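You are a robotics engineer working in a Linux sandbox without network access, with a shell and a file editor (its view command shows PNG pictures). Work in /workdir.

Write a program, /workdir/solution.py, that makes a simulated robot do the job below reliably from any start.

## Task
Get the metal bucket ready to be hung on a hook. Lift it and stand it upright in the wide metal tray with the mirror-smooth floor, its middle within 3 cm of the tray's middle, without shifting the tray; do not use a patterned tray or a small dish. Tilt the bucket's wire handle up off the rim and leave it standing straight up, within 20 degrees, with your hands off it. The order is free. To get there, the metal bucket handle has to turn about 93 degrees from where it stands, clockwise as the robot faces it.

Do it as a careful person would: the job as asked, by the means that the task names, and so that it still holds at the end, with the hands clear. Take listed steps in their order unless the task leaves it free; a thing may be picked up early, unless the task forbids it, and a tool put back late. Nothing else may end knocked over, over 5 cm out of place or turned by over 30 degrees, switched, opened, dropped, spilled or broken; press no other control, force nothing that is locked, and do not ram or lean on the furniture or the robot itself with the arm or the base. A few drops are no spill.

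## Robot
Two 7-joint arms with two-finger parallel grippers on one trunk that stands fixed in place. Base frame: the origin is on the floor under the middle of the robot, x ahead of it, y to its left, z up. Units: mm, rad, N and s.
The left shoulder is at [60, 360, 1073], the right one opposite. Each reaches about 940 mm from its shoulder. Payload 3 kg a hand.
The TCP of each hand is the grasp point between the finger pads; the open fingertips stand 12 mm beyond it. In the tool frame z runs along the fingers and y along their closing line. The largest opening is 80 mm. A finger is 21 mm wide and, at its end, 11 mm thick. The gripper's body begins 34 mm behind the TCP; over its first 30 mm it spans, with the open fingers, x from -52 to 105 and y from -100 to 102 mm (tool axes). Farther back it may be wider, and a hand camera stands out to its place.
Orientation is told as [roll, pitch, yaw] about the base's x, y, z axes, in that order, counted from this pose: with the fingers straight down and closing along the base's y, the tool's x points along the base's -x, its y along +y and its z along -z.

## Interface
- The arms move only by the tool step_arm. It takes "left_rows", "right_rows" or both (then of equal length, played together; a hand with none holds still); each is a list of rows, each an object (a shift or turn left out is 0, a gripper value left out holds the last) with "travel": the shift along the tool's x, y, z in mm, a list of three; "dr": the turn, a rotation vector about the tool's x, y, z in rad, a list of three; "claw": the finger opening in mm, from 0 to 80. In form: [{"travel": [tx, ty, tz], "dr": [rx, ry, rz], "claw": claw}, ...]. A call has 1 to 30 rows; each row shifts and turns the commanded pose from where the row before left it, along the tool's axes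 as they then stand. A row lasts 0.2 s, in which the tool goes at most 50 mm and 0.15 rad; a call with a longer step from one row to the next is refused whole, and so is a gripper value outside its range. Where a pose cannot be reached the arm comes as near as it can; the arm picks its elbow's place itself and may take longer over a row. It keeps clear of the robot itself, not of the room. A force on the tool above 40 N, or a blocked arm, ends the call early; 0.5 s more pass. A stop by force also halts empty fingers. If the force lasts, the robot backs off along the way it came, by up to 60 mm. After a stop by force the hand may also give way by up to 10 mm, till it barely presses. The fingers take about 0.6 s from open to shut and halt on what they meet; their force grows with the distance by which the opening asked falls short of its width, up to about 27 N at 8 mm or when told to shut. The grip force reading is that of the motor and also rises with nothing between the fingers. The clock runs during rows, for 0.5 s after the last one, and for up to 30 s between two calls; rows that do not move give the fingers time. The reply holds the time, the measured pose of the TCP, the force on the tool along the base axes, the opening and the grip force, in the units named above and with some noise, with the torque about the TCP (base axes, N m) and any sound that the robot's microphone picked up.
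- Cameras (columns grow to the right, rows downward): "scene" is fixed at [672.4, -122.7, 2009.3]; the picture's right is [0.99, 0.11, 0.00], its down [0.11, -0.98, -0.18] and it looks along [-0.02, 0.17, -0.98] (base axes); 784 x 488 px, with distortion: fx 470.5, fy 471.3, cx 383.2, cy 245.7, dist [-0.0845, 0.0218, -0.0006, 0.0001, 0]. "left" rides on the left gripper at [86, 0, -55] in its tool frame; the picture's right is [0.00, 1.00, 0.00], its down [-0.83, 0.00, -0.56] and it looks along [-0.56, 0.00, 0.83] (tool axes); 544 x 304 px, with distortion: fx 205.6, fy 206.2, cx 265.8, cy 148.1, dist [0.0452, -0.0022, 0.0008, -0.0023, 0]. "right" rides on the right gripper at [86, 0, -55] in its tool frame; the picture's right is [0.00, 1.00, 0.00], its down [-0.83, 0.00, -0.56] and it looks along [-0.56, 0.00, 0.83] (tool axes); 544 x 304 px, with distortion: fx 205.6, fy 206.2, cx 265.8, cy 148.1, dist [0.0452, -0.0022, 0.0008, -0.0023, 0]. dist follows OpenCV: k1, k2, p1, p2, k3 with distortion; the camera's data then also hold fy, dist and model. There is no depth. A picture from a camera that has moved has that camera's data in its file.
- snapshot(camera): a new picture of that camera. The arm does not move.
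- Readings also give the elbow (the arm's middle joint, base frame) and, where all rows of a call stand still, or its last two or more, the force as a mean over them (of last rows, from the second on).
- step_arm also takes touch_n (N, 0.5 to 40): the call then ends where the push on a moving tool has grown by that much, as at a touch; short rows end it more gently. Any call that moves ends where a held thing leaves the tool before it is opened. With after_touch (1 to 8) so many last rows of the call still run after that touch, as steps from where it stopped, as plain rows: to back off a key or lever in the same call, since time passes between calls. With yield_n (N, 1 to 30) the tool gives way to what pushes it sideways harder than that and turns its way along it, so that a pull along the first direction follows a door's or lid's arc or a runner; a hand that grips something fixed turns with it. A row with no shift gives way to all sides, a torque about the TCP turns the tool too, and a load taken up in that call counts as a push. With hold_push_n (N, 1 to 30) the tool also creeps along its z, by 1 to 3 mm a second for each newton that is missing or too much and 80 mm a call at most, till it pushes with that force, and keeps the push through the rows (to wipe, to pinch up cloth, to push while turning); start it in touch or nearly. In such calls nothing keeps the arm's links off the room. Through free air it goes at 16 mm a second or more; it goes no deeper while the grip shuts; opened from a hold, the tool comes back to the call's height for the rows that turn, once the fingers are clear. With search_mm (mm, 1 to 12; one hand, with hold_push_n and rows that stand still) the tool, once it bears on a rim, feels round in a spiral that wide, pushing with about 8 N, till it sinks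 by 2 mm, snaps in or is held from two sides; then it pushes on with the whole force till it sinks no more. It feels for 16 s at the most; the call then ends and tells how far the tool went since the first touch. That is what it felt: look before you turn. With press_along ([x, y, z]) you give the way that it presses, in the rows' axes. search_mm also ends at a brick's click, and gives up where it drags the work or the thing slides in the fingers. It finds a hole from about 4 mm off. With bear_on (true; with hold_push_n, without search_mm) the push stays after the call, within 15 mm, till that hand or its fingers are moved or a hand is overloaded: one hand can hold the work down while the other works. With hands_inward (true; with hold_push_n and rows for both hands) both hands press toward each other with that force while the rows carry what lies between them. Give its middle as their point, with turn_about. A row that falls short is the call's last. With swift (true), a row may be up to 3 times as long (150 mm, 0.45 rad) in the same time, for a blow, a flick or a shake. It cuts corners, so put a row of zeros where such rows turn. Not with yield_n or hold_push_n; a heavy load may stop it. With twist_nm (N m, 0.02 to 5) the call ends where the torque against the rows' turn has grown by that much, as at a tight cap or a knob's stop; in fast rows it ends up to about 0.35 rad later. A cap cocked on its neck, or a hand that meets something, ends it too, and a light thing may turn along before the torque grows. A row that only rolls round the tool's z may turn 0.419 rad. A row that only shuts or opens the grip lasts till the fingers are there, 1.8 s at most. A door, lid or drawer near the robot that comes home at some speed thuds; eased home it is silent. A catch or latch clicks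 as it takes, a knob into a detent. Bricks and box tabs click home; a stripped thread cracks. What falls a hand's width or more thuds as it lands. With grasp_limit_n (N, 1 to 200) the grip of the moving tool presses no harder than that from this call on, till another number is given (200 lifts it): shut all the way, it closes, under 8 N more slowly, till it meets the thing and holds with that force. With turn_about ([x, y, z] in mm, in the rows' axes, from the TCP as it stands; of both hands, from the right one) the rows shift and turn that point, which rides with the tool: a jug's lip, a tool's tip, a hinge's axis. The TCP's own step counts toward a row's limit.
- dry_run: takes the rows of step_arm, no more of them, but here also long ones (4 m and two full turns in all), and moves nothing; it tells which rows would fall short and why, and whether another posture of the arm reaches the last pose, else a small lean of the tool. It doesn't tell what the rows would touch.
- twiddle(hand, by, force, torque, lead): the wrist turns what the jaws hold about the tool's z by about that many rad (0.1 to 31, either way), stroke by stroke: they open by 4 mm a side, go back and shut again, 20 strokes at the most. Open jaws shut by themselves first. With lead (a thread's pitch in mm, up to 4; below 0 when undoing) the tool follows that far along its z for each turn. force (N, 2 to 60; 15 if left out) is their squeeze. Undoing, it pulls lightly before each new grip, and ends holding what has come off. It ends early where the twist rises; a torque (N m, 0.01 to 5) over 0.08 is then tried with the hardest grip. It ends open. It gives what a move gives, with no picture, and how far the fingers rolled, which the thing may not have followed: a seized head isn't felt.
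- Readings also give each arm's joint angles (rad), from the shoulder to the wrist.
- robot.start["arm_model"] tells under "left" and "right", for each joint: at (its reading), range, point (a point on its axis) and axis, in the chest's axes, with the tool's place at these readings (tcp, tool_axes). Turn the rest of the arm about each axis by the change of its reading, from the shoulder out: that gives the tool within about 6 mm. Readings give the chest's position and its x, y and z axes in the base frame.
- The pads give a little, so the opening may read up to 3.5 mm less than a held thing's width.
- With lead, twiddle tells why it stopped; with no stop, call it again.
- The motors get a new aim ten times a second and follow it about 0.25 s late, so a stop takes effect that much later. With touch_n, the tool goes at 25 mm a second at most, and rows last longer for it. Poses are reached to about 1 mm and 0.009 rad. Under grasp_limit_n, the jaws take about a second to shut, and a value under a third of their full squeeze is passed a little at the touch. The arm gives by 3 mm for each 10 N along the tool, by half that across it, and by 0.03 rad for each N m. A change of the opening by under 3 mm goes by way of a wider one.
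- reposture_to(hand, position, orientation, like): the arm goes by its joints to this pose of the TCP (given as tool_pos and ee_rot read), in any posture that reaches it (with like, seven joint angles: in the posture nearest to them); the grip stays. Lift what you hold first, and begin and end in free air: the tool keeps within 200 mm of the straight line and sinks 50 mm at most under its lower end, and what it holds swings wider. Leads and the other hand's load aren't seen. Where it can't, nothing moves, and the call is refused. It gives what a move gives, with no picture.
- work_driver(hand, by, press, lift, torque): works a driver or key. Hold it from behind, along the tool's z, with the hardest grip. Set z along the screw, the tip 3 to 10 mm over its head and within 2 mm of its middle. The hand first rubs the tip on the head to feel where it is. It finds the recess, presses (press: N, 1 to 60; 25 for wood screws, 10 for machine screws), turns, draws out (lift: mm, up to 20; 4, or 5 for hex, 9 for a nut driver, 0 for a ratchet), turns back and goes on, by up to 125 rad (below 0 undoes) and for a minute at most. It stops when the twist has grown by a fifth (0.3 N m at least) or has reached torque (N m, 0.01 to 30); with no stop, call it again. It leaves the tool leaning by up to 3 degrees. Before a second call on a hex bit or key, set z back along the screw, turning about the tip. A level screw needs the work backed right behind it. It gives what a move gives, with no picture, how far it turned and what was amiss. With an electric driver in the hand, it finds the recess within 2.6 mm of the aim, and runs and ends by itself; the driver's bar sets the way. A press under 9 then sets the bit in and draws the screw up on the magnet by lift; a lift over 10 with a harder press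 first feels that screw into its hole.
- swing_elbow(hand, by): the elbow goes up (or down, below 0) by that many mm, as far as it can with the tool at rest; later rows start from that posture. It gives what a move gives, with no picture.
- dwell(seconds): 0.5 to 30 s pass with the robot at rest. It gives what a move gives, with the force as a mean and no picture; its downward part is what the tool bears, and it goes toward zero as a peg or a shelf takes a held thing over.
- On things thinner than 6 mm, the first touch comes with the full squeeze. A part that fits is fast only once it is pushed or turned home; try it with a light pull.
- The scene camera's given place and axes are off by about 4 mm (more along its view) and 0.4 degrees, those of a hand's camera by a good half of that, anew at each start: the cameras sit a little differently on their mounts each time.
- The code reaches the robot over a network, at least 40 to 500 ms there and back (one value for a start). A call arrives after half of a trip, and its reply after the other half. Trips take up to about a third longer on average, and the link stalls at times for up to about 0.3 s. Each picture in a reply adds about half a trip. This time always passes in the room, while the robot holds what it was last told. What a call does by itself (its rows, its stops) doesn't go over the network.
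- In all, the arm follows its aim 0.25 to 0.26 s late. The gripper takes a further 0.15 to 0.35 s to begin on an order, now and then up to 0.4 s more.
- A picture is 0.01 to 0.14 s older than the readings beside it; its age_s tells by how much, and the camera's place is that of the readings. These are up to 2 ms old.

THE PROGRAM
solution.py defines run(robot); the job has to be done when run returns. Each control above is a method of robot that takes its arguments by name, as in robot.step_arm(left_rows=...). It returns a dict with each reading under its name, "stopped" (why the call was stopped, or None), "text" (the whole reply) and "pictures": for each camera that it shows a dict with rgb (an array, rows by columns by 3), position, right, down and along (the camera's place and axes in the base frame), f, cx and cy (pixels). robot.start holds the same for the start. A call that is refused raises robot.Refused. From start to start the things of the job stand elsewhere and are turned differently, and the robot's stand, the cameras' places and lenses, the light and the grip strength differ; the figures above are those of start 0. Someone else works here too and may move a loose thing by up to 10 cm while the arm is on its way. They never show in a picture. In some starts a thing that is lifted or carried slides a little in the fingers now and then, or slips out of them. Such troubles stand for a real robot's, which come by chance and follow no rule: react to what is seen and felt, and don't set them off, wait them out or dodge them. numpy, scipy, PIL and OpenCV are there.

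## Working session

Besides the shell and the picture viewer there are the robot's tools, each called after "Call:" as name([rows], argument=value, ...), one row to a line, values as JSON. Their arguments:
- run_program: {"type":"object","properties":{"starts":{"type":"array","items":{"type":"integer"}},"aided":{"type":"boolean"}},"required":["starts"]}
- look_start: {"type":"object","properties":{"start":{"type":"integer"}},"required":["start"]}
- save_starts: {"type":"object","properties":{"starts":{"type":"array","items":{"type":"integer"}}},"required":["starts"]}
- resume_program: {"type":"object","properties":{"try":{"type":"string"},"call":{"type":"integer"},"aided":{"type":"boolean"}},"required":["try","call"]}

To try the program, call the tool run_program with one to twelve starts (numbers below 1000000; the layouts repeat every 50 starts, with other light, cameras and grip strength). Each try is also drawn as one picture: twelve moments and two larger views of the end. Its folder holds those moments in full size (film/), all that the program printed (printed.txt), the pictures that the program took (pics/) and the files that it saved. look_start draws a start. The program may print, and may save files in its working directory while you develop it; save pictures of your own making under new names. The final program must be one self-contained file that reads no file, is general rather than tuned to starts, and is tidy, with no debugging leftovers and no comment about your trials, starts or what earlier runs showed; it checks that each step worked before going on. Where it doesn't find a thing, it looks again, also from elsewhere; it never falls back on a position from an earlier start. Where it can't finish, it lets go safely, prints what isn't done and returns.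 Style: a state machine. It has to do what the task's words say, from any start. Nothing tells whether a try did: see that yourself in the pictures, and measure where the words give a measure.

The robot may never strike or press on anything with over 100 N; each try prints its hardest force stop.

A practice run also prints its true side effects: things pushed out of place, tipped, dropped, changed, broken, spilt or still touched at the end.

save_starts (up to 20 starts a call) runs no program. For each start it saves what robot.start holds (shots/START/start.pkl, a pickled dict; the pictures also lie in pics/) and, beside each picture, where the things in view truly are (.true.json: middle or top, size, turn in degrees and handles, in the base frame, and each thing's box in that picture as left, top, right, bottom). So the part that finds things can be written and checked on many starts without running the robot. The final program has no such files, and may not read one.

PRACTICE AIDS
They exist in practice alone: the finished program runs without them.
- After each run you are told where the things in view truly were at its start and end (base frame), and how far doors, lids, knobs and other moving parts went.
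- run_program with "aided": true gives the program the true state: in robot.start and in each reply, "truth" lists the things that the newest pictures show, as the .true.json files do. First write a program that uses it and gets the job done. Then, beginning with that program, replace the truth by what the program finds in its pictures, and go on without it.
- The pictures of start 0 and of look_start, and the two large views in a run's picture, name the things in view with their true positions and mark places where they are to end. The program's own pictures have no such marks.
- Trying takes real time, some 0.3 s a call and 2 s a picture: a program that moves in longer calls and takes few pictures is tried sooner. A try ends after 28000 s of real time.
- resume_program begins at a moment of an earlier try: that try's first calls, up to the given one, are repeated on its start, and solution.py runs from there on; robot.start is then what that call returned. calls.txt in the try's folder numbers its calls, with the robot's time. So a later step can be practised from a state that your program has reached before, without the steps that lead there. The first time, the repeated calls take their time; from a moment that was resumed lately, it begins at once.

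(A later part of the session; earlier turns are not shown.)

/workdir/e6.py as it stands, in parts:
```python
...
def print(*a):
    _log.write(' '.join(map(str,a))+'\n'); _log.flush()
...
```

View /workdir/runs/040_start44/film.png

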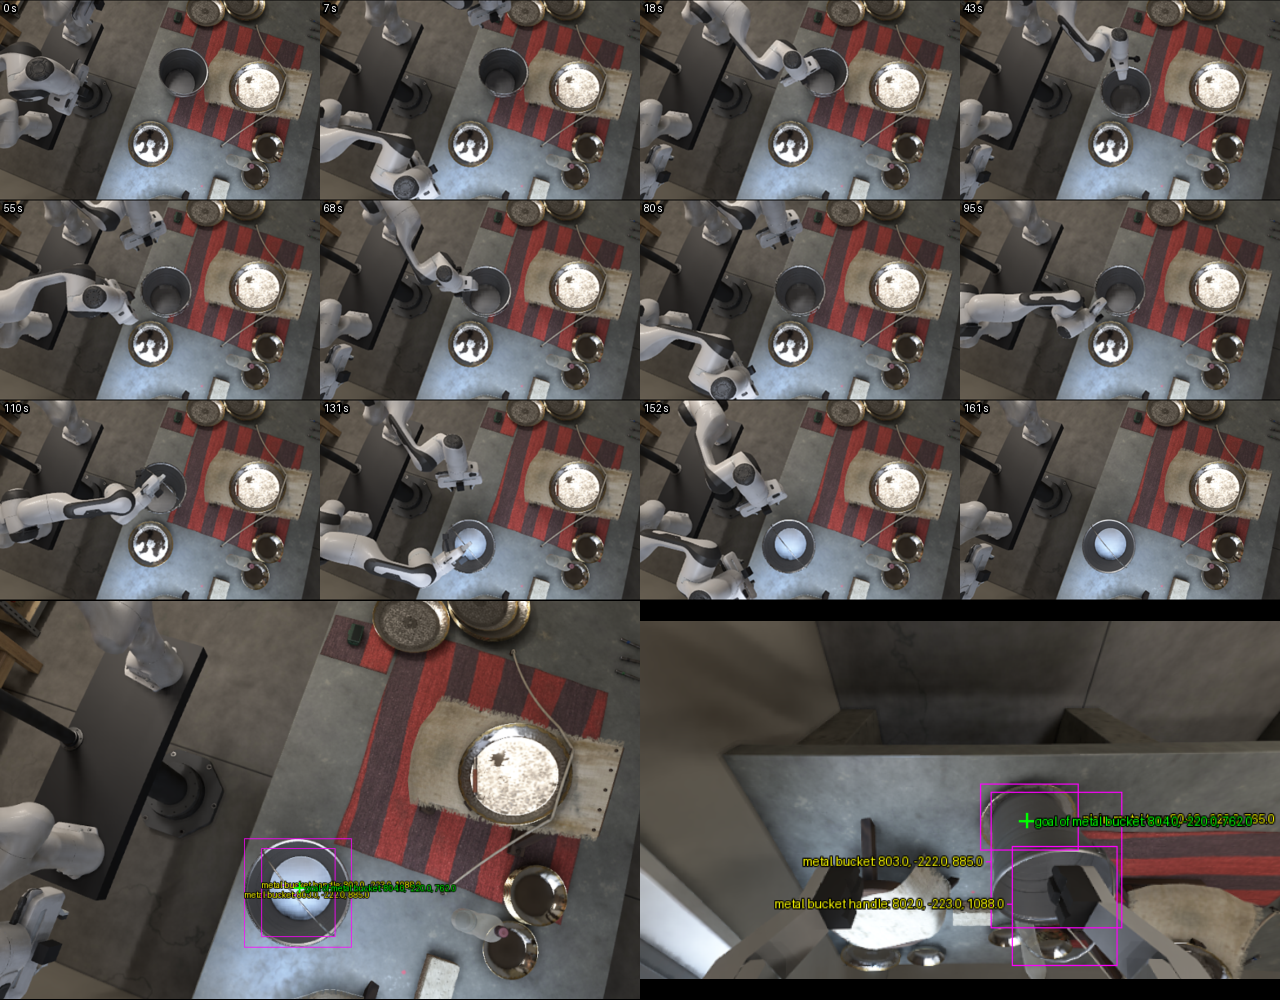

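View /workdir/runs/040_start48/film.png

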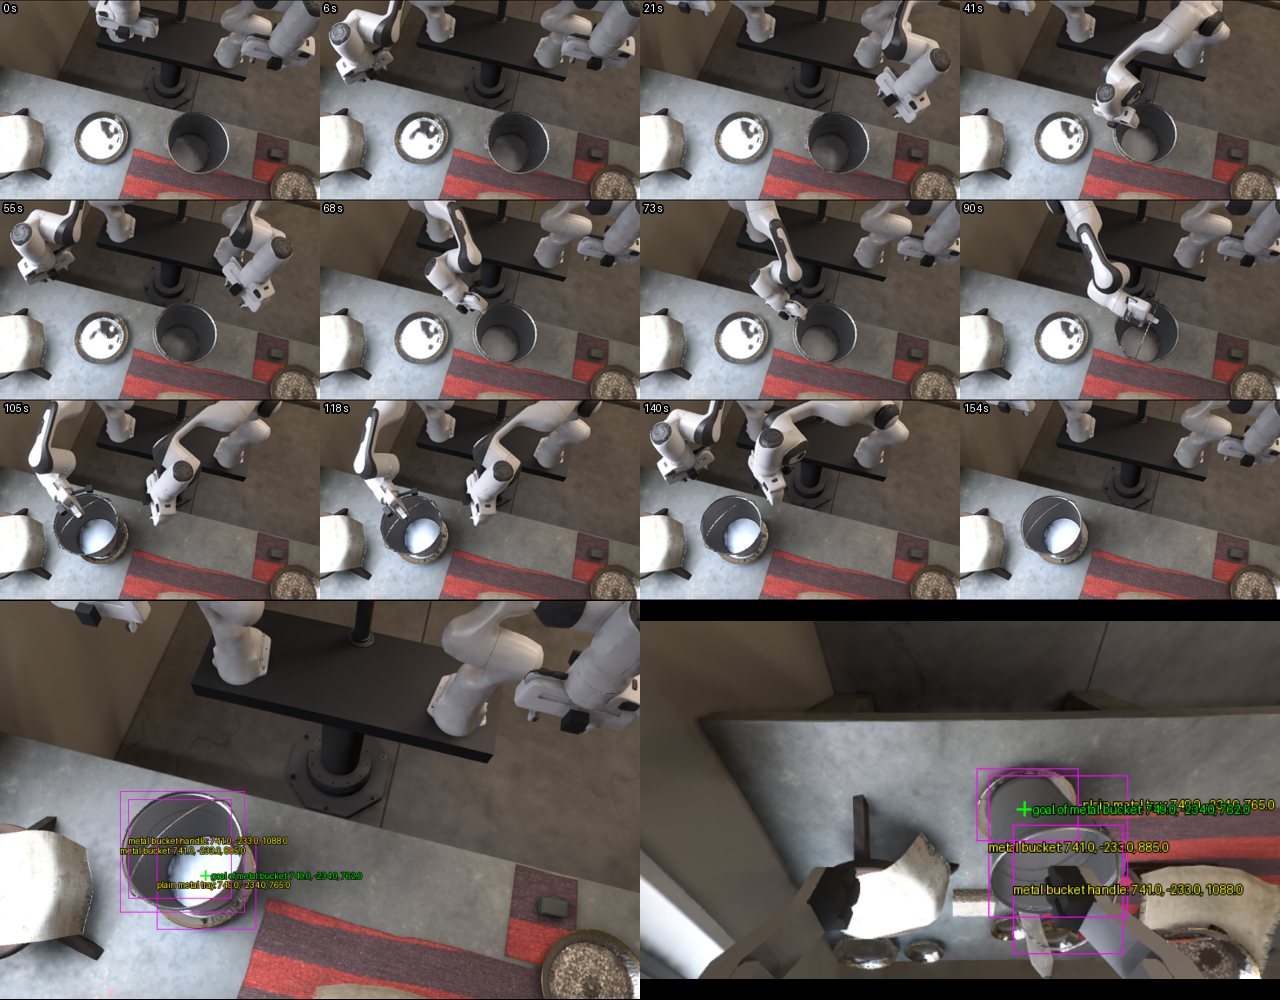

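```bash
cd /workdir/runs; for d in 040_start4*; do echo "== $d: $(wc -c < $d/printed.txt) bytes printed; $(ls $d | tr '\n' ' ')"; cat $d/printed.txt | head -5; done; echo; cut -c1-200 040_start44/calls.txt
```

```text
== 040_start40: 0 bytes printed; calls.txt film film.png pics printed.txt solution.py 
== 040_start41: 0 bytes printed; calls.txt film film.png pics printed.txt solution.py 
== 040_start42: 0 bytes printed; calls.txt film film.png pics printed.txt solution.py 
== 040_start43: 0 bytes printed; calls.txt film film.png pics printed.txt solution.py 
== 040_start44: 0 bytes printed; calls.txt film film.png pics printed.txt solution.py 
== 040_start45: 0 bytes printed; calls.txt film film.png pics printed.txt solution.py 
== 040_start46: 0 bytes printed; calls.txt film film.png pics printed.txt solution.py 
== 040_start47: 0 bytes printed; calls.txt film film.png pics printed.txt solution.py 
== 040_start48: 0 bytes printed; calls.txt film film.png pics printed.txt solution.py 
== 040_start49: 0 bytes printed; calls.txt film film.png pics printed.txt solution.py 

1 0.1 s snapshot
2 0.8 s dry_run
3 3.8 s step_arm
4 3.8 s snapshot
5 4.1 s dry_run
6 7.1 s step_arm
7 7.2 s snapshot
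8 7.5 s dry_run
9 10.5 s step_arm
10 10.5 s snapshot
11 12.4 s dry_run
12 16.2 s step_arm
13 16.3 s dry_run
14 18.4 s step_arm
15 18.5 s snapshot
16 22.0 s step_arm
17 23.8 s step_arm
18 36.3 s step_arm
19 42.9 s step_arm
20 44.5 s step_arm
21 46.1 s step_arm
22 46.1 s dry_run
23 48.3 s step_arm
24 48.4 s snapshot
25 48.6 s dry_run
26 52.4 s step_arm
27 52.5 s snapshot
28 52.9 s dry_run
29 55.0 s step_arm
30 55.1 s snapshot
31 56.2 s dry_run
32 59.9 s step_arm
33 60.0 s dry_run
34 62.3 s step_arm
35 62.3 s snapshot
36 65.8 s step_arm
37 67.9 s step_arm
38 71.8 s step_arm
39 73.4 s step_arm
40 74.8 s step_arm
41 74.8 s dry_run
42 77.8 s step_arm
43 77.8 s snapshot
44 78.0 s dry_run
45 80.2 s step_arm
46 80.3 s snapshot
47 80.5 s dry_run
48 83.5 s step_arm
49 83.5 s snapshot
50 84.4 s dry_run
51 87.4 s step_arm
52 87.4 s dry_run
53 91.2 s step_arm
54 91.2 s snapshot
55 95.2 s step_arm
56 99.2 s step_arm
57 103.1 s step_arm
58 105.3 s step_arm
59 107.5 s step_arm
60 109.7 s step_arm
61 110.8 s step_arm
62 117.0 s step_arm
63 118.2 s step_arm
64 118.2 s dry_run
65 122.0 s step_arm
66 123.2 s step_arm
67 123.2 s snapshot
68 124.6 s step_arm
69 127.0 s step_arm
70 129.6 s step_arm
71 131.2 s step_arm
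72 132.4 s step_arm
73 133.9 s step_arm
74 135.8 s step_arm
75 137.2 s step_arm
76 143.8 s step_arm
77 143.9 s dry_run
78 148.4 s step_arm
79 148.5 s snapshot
80 148.9 s dry_run
81 150.7 s step_arm
82 150.7 s snapshot
83 151.0 s dry_run
84 152.4 s step_arm
85 152.5 s snapshot
86 154.4 s dry_run
87 158.9 s step_arm
88 159.0 s dry_run
89 161.2 s step_arm
```

```bash
cd /workdir/runs/040_start44; ls film pics; python3 - <<'E'
from PIL import Image
import glob
fs=sorted(glob.glob('film/*'))
ims=[Image.open(f).convert('RGB') for f in fs[2:6]]
w,h=ims[0].size
out=Image.new('RGB',(w*2,h*2))
for i,im in enumerate(ims): out.paste(im.resize((w,h)),((i%2)*w,(i//2)*h))
out.save('/workdir/view_44_drags.png'); print(fs[2:6],out.size)
E
```

```text
film:
00_0s.png
01_7s.png
02_18s.png
03_43s.png
04_55s.png
05_68s.png
06_80s.png
07_95s.png
08_110s.png
09_131s.png
10_152s.png
11_161s.png

pics:
000_left.json
000_left.png
000_right.json
000_right.png
000_scene.json
000_scene.png
001_scene.json
001_scene.png
004_right.json
004_right.png
008_left.json
008_left.png
011_right.json
011_right.png
018_left.json
018_left.png
031_right.json
031_right.png
034_left.json
034_left.png
038_right.json
038_right.png
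044_left.json
044_left.png
054_right.json
054_right.png
058_left.json
058_left.png
061_right.json
061_right.png
067_right.json
067_right.png
085_left.json
085_left.png
099_right.json
099_right.png
102_left.json
102_left.png
106_right.json
106_right.png
['film/02_18s.png', 'film/03_43s.png', 'film/04_55s.png', 'film/05_68s.png'] (1280, 800)
```

Call:
run_program(starts=[100302,231407,345611,478216,512320,609925,734529,856733,917838,988842,55544,77749], aided=false)

```text
start 100302: the program ran to its end; ended at 158 s after 74 calls; force stops 0; side effects: none; picture: runs/041_start100302/film.png
truly, at the start (base frame, mm): metal bucket middle [740.0, 327.0, 882.0], turned 146.0 degrees; plain metal tray middle [720.0, -250.0, 765.0], turned -90.0 degrees; metal bucket handle middle [789.0, 405.0, 988.0], turned to 93.0 degrees (shut 93.0, open -93.0)
truly, at the end (base frame, mm): metal bucket middle [719.0, -250.0, 885.0], turned -27.0 degrees; plain metal tray middle [720.0, -250.0, 765.0], turned -90.0 degrees; metal bucket handle middle [719.0, -250.0, 1088.0], turned to -0.1 degrees (shut 93.0, open -93.0)
truly, parts that move: metal bucket handle turns from 93 (shut) to -93 (open) degrees: 93 at the start, -0.4 to 93 on the way, -0.1 at the end

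start 231407: the program ran to its end; ended at 142 s after 73 calls; force stops 0; side effects: none; picture: runs/041_start231407/film.png
truly, at the start (base frame, mm): metal bucket middle [793.0, 379.0, 883.0], turned 30.0 degrees; plain metal tray middle [771.0, -202.0, 765.0], turned -92.0 degrees; metal bucket handle middle [835.0, 298.0, 990.0], turned to 93.0 degrees (shut 93.0, open -93.0)
truly, at the end (base frame, mm): metal bucket middle [768.0, -200.0, 885.0], turned -35.0 degrees; plain metal tray middle [771.0, -202.0, 765.0], turned -92.0 degrees; metal bucket handle middle [767.0, -201.0, 1088.0], turned to 0.3 degrees (shut 93.0, open -93.0)
truly, parts that move: metal bucket handle turns from 93 (shut) to -93 (open) degrees: 93 at the start, -0.4 to 93 on the way, 0.3 at the end

start 345611: the program ran to its end; ended at 133 s after 68 calls; force stops 0; side effects: none; picture: runs/041_start345611/film.png
truly, at the start (base frame, mm): metal bucket middle [758.0, 295.0, 880.0], turned -94.0 degrees; plain metal tray middle [770.0, -200.0, 765.0], turned -90.0 degrees; metal bucket handle middle [666.0, 302.0, 985.0], turned to 93.0 degrees (shut 93.0, open -93.0)
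truly, at the end (base frame, mm): metal bucket middle [769.0, -197.0, 885.0], turned -16.0 degrees; plain metal tray middle [770.0, -200.0, 765.0], turned -90.0 degrees; metal bucket handle middle [769.0, -196.0, 1088.0], turned to -0.3 degrees (shut 93.0, open -93.0)
truly, parts that move: metal bucket handle turns from 93 (shut) to -93 (open) degrees: 93 at the start, -0.5 to 93 on the way, -0.3 at the end

start 478216: the program ran to its end; ended at 190 s after 92 calls; force stops 0; side effects: none; picture: runs/041_start478216/film.png
truly, at the start (base frame, mm): metal bucket middle [809.0, 8.0, 884.0], turned 177.0 degrees; plain metal tray middle [668.0, -281.0, 765.0], turned -90.0 degrees; metal bucket handle middle [813.0, 101.0, 989.0], turned to 93.0 degrees (shut 93.0, open -93.0)
truly, at the end (base frame, mm): metal bucket middle [668.0, -277.0, 885.0], turned -36.0 degrees; plain metal tray middle [668.0, -281.0, 765.0], turned -90.0 degrees; metal bucket handle middle [668.0, -278.0, 1088.0], turned to 0.2 degrees (shut 93.0, open -93.0)
truly, parts that move: metal bucket handle turns from 93 (shut) to -93 (open) degrees: 93 at the start, -0 to 93 on the way, 0.2 at the end

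start 512320: the program ran to its end; ended at 141 s after 70 calls; force stops 0; side effects: none; picture: runs/041_start512320/film.png
truly, at the start (base frame, mm): metal bucket middle [652.0, 304.0, 880.0], turned -180.0 degrees; plain metal tray middle [720.0, -300.0, 765.0], turned -90.0 degrees; metal bucket handle middle [652.0, 397.0, 985.0], turned to 93.0 degrees (shut 93.0, open -93.0)
truly, at the end (base frame, mm): metal bucket middle [717.0, -297.0, 885.0], turned -37.0 degrees; plain metal tray middle [720.0, -300.0, 765.0], turned -90.0 degrees; metal bucket handle middle [716.0, -298.0, 1088.0], turned to 0.7 degrees (shut 93.0, open -93.0)
truly, parts that move: metal bucket handle turns from 93 (shut) to -93 (open) degrees: 93 at the start, 0.5 to 93 on the way, 0.7 at the end; green case lid turns from 0 (shut) to 115 (open) degrees: -0 at the start, -0 to -0 on the way, -0 at the end

start 609925: the program ran to its end; ended at 138 s after 68 calls; force stops 0; side effects: none; picture: runs/041_start609925/film.png
truly, at the start (base frame, mm): metal bucket middle [763.0, 269.0, 883.0], turned 68.0 degrees; plain metal tray middle [720.0, -300.0, 765.0], turned -90.0 degrees; metal bucket handle middle [846.0, 233.0, 990.0], turned to 93.0 degrees (shut 93.0, open -93.0)
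truly, at the end (base frame, mm): metal bucket middle [723.0, -301.0, 885.0], turned -38.0 degrees; plain metal tray middle [720.0, -300.0, 765.0], turned -90.0 degrees; metal bucket handle middle [722.0, -302.0, 1088.0], turned to 0.6 degrees (shut 93.0, open -93.0)
truly, parts that move: metal bucket handle turns from 93 (shut) to -93 (open) degrees: 93 at the start, 0.1 to 93 on the way, 0.6 at the end

start 734529: the program ran to its end; ended at 146 s after 68 calls; force stops 0; side effects: none; picture: runs/041_start734529/film.png
truly, at the start (base frame, mm): metal bucket middle [706.0, 57.0, 880.0], turned 143.0 degrees; plain metal tray middle [720.0, -300.0, 765.0], turned -90.0 degrees; metal bucket handle middle [762.0, 131.0, 985.0], turned to 93.0 degrees (shut 93.0, open -93.0)
truly, at the end (base frame, mm): metal bucket middle [715.0, -298.0, 885.0], turned -36.0 degrees; plain metal tray middle [720.0, -300.0, 765.0], turned -90.0 degrees; metal bucket handle middle [714.0, -299.0, 1088.0], turned to 0.5 degrees (shut 93.0, open -93.0)
truly, parts that move: metal bucket handle turns from 93 (shut) to -93 (open) degrees: 93 at the start, -0.1 to 93 on the way, 0.5 at the end

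start 856733: the program ran to its end; ended at 130 s after 72 calls; force stops 0; side effects: none; picture: runs/041_start856733/film.png
truly, at the start (base frame, mm): metal bucket middle [710.0, 303.0, 880.0], turned -1.0 degrees; plain metal tray middle [720.0, -250.0, 765.0], turned -90.0 degrees; metal bucket handle middle [708.0, 210.0, 985.0], turned to 93.0 degrees (shut 93.0, open -93.0)
truly, at the end (base frame, mm): metal bucket middle [721.0, -248.0, 885.0], turned -25.0 degrees; plain metal tray middle [720.0, -250.0, 765.0], turned -90.0 degrees; metal bucket handle middle [721.0, -248.0, 1088.0], turned to -0.3 degrees (shut 93.0, open -93.0)
truly, parts that move: metal bucket handle turns from 93 (shut) to -93 (open) degrees: 93 at the start, -0.8 to 93 on the way, -0.3 at the end

start 917838: the program ran to its end; ended at 136 s after 70 calls; force stops 0; side effects: none; picture: runs/041_start917838/film.png
truly, at the start (base frame, mm): metal bucket middle [749.0, 263.0, 883.0], turned 133.0 degrees; plain metal tray middle [670.0, -200.0, 765.0], turned -90.0 degrees; metal bucket handle middle [813.0, 327.0, 991.0], turned to 93.0 degrees (shut 93.0, open -93.0)
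truly, at the end (base frame, mm): metal bucket middle [672.0, -201.0, 885.0], turned -32.0 degrees; plain metal tray middle [670.0, -200.0, 765.0], turned -90.0 degrees; metal bucket handle middle [672.0, -202.0, 1088.0], turned to 0.3 degrees (shut 93.0, open -93.0)
truly, parts that move: metal bucket handle turns from 93 (shut) to -93 (open) degrees: 93 at the start, 0.1 to 93 on the way, 0.3 at the end

start 988842: the program ran to its end; ended at 131 s after 72 calls; force stops 0; side effects: none; picture: runs/041_start988842/film.png
truly, at the start (base frame, mm): metal bucket middle [751.0, 73.0, 882.0], turned 48.0 degrees; plain metal tray middle [696.0, -304.0, 765.0], turned -179.0 degrees; metal bucket handle middle [817.0, 12.0, 989.0], turned to 93.0 degrees (shut 93.0, open -93.0)
truly, at the end (base frame, mm): metal bucket middle [695.0, -306.0, 885.0], turned -26.0 degrees; plain metal tray middle [696.0, -304.0, 765.0], turned -179.0 degrees; metal bucket handle middle [695.0, -307.0, 1088.0], turned to 0.8 degrees (shut 93.0, open -93.0)
truly, parts that move: metal bucket handle turns from 93 (shut) to -93 (open) degrees: 93 at the start, -0.3 to 93 on the way, 0.8 at the end

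start 55544: the program ran to its end; ended at 172 s after 97 calls; force stops 0; side effects: none; picture: runs/041_start55544/film.png
truly, at the start (base frame, mm): metal bucket middle [855.0, 231.0, 884.0], turned 87.0 degrees; plain metal tray middle [804.0, -220.0, 765.0], turned 1.0 degrees; metal bucket handle middle [944.0, 225.0, 992.0], turned to 93.0 degrees (shut 93.0, open -93.0)
truly, at the end (base frame, mm): metal bucket middle [802.0, -219.0, 885.0], turned -26.0 degrees; plain metal tray middle [804.0, -220.0, 765.0], turned 1.0 degrees; metal bucket handle middle [802.0, -219.0, 1088.0], turned to 0.2 degrees (shut 93.0, open -93.0)
truly, parts that move: metal bucket handle turns from 93 (shut) to -93 (open) degrees: 93 at the start, -0.3 to 93 on the way, 0.2 at the end

start 77749: the program ran to its end; ended at 128 s after 77 calls; force stops 0; side effects: none; picture: runs/041_start77749/film.png
truly, at the start (base frame, mm): metal bucket middle [717.0, 127.0, 883.0], turned 18.0 degrees; plain metal tray middle [683.0, -238.0, 765.0], turned -7.0 degrees; metal bucket handle middle [743.0, 39.0, 988.0], turned to 93.0 degrees (shut 93.0, open -93.0)
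truly, at the end (base frame, mm): metal bucket middle [681.0, -235.0, 885.0], turned -38.0 degrees; plain metal tray middle [683.0, -238.0, 765.0], turned -7.0 degrees; metal bucket handle middle [681.0, -235.0, 1088.0], turned to -0.2 degrees (shut 93.0, open -93.0)
truly, parts that move: metal bucket handle turns from 93 (shut) to -93 (open) degrees: 93 at the start, -0.5 to 93 on the way, -0.2 at the end
```

View /workdir/view_44_drags.png

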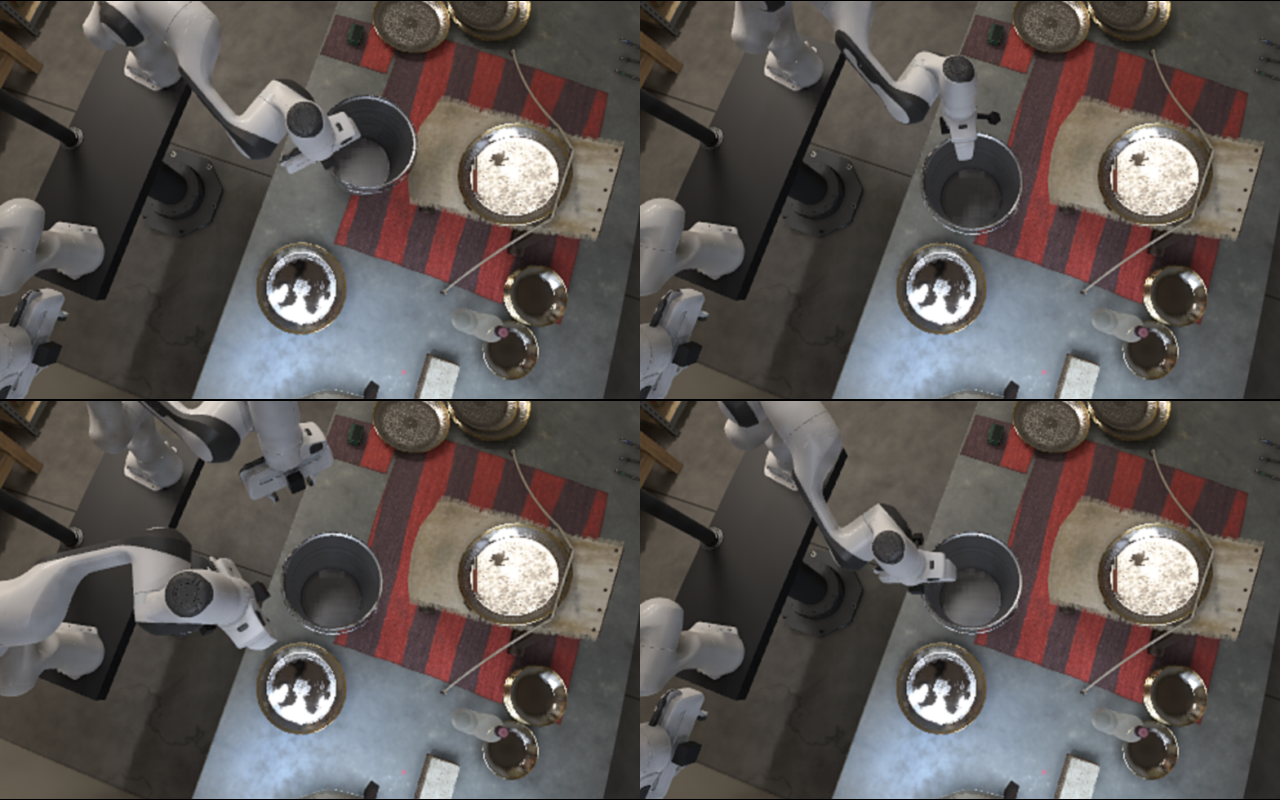

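View /workdir/runs/041_start478216/film.png

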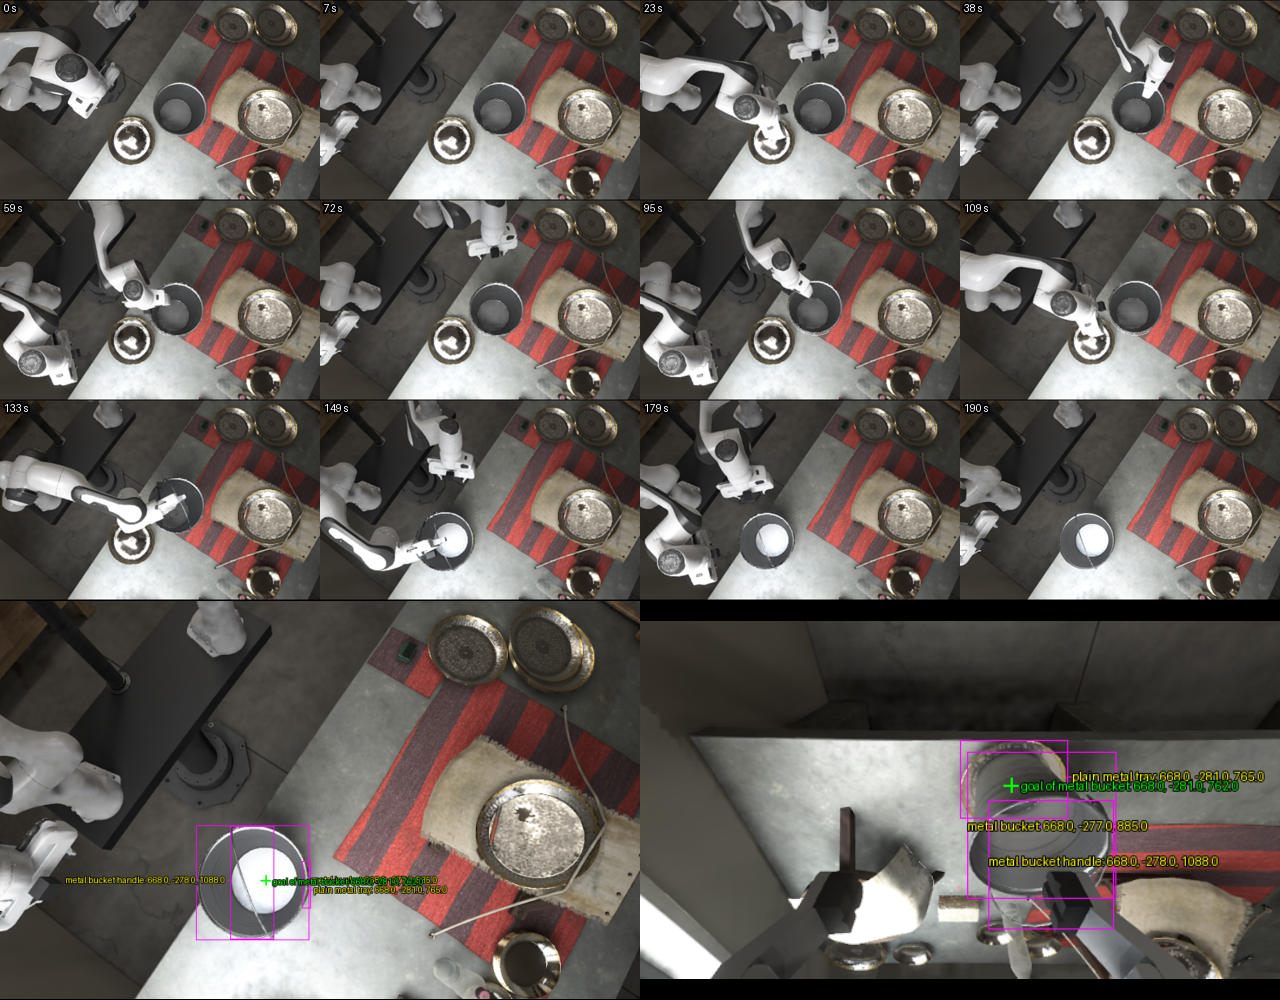

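View /workdir/runs/041_start55544/film.png

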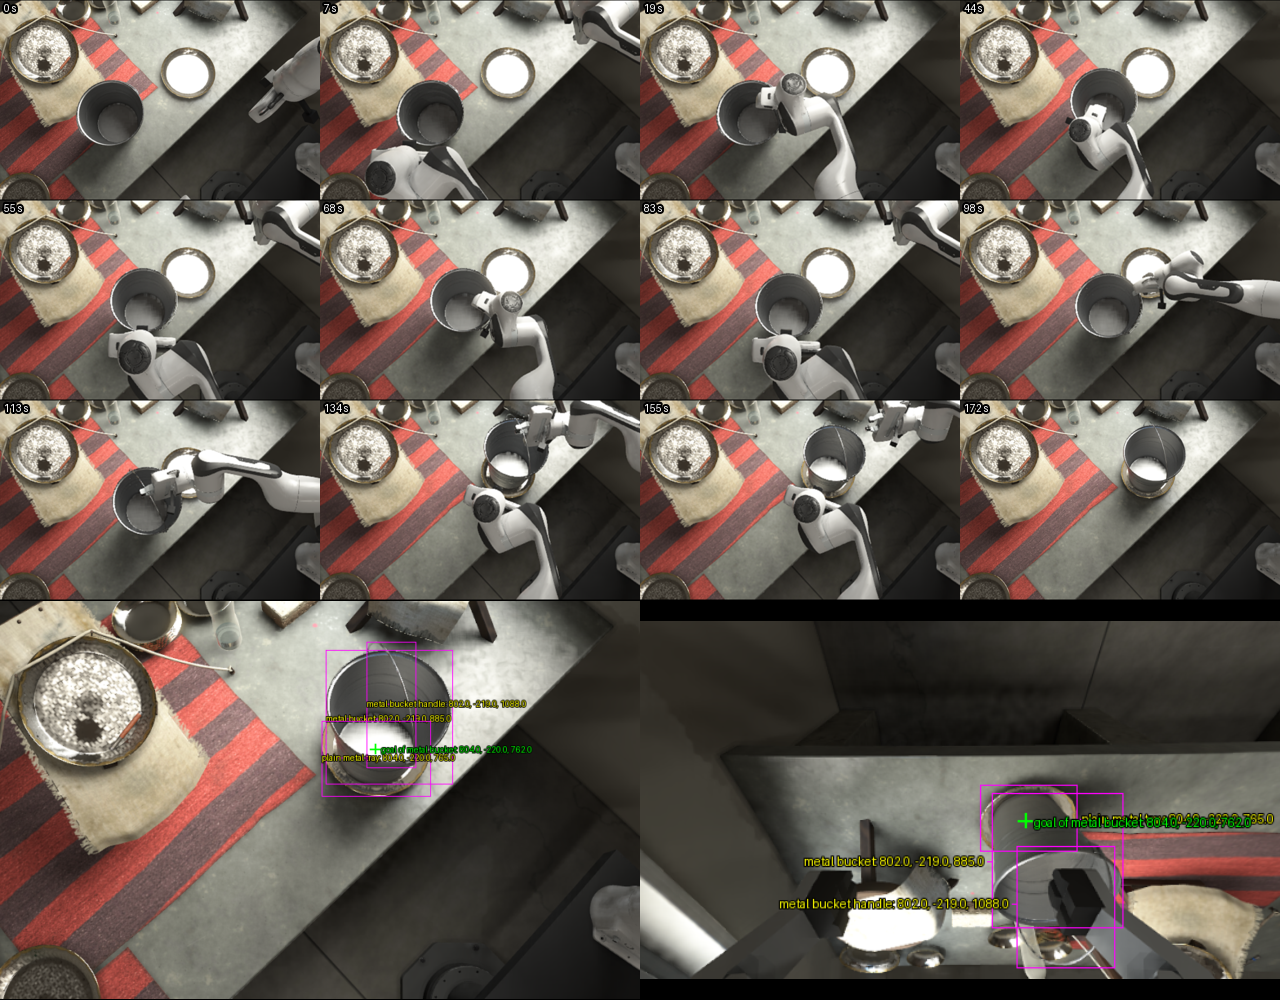

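```bash
cd /workdir/runs; for d in 040_* 041_*; do echo "$d printed=$(wc -c < $d/printed.txt) pics=$(ls $d/pics/*.png | wc -l) same=$(cmp -s $d/solution.py ../solution.py && echo yes || echo NO) $(ls $d/pics/*.png | sed 's/.*_\(.\).*\.png/\1/' | tr -d '\n')"; done
```

```text
040_start40 printed=0 pics=16 same=yes lrssrlrlrlrrlrlr
040_start41 printed=0 pics=16 same=yes lrssrlrlrlrrlrlr
040_start42 printed=0 pics=17 same=yes lrssrlrlrlrrllrlr
040_start43 printed=0 pics=16 same=yes lrssrlrlrlrrlrlr
040_start44 printed=0 pics=20 same=yes lrssrlrlrlrlrlrrlrlr
040_start45 printed=0 pics=13 same=yes lrssrlrrllrlr
040_start46 printed=0 pics=12 same=yes lrssrlrrlrlr
040_start47 printed=0 pics=17 same=yes lrssrlrlrlrrllrlr
040_start48 printed=0 pics=16 same=yes lrssrlrlrlrrlrlr
040_start49 printed=0 pics=17 same=yes lrssrlrlrlrrllrlr
041_start100302 printed=0 pics=17 same=yes lrssrlrlrlrrllrlr
041_start231407 printed=0 pics=17 same=yes lrssrlrlrlrrllrlr
041_start345611 printed=0 pics=16 same=yes lrssrlrlrlrrlrlr
041_start478216 printed=0 pics=21 same=yes lrsssrlrlrlrlrlrrlrlr
041_start512320 printed=0 pics=16 same=yes lrssrlrlrlrrlrlr
041_start55544 printed=0 pics=22 same=yes lrssrlrlrlrlrlrrlllrlr
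041_start609925 printed=0 pics=16 same=yes lrssrlrlrlrrlrlr
041_start734529 printed=0 pics=16 same=yes lrssrlrlrlrrlrlr
041_start77749 printed=0 pics=18 same=yes lrsssrlrlrlrrllrlr
041_start856733 printed=0 pics=17 same=yes lrssrlrlrlrrllrlr
041_start917838 printed=0 pics=16 same=yes lrssrlrlrlrrlrlr
041_start988842 printed=0 pics=17 same=yes lrssrlrlrlrrllrlr
```

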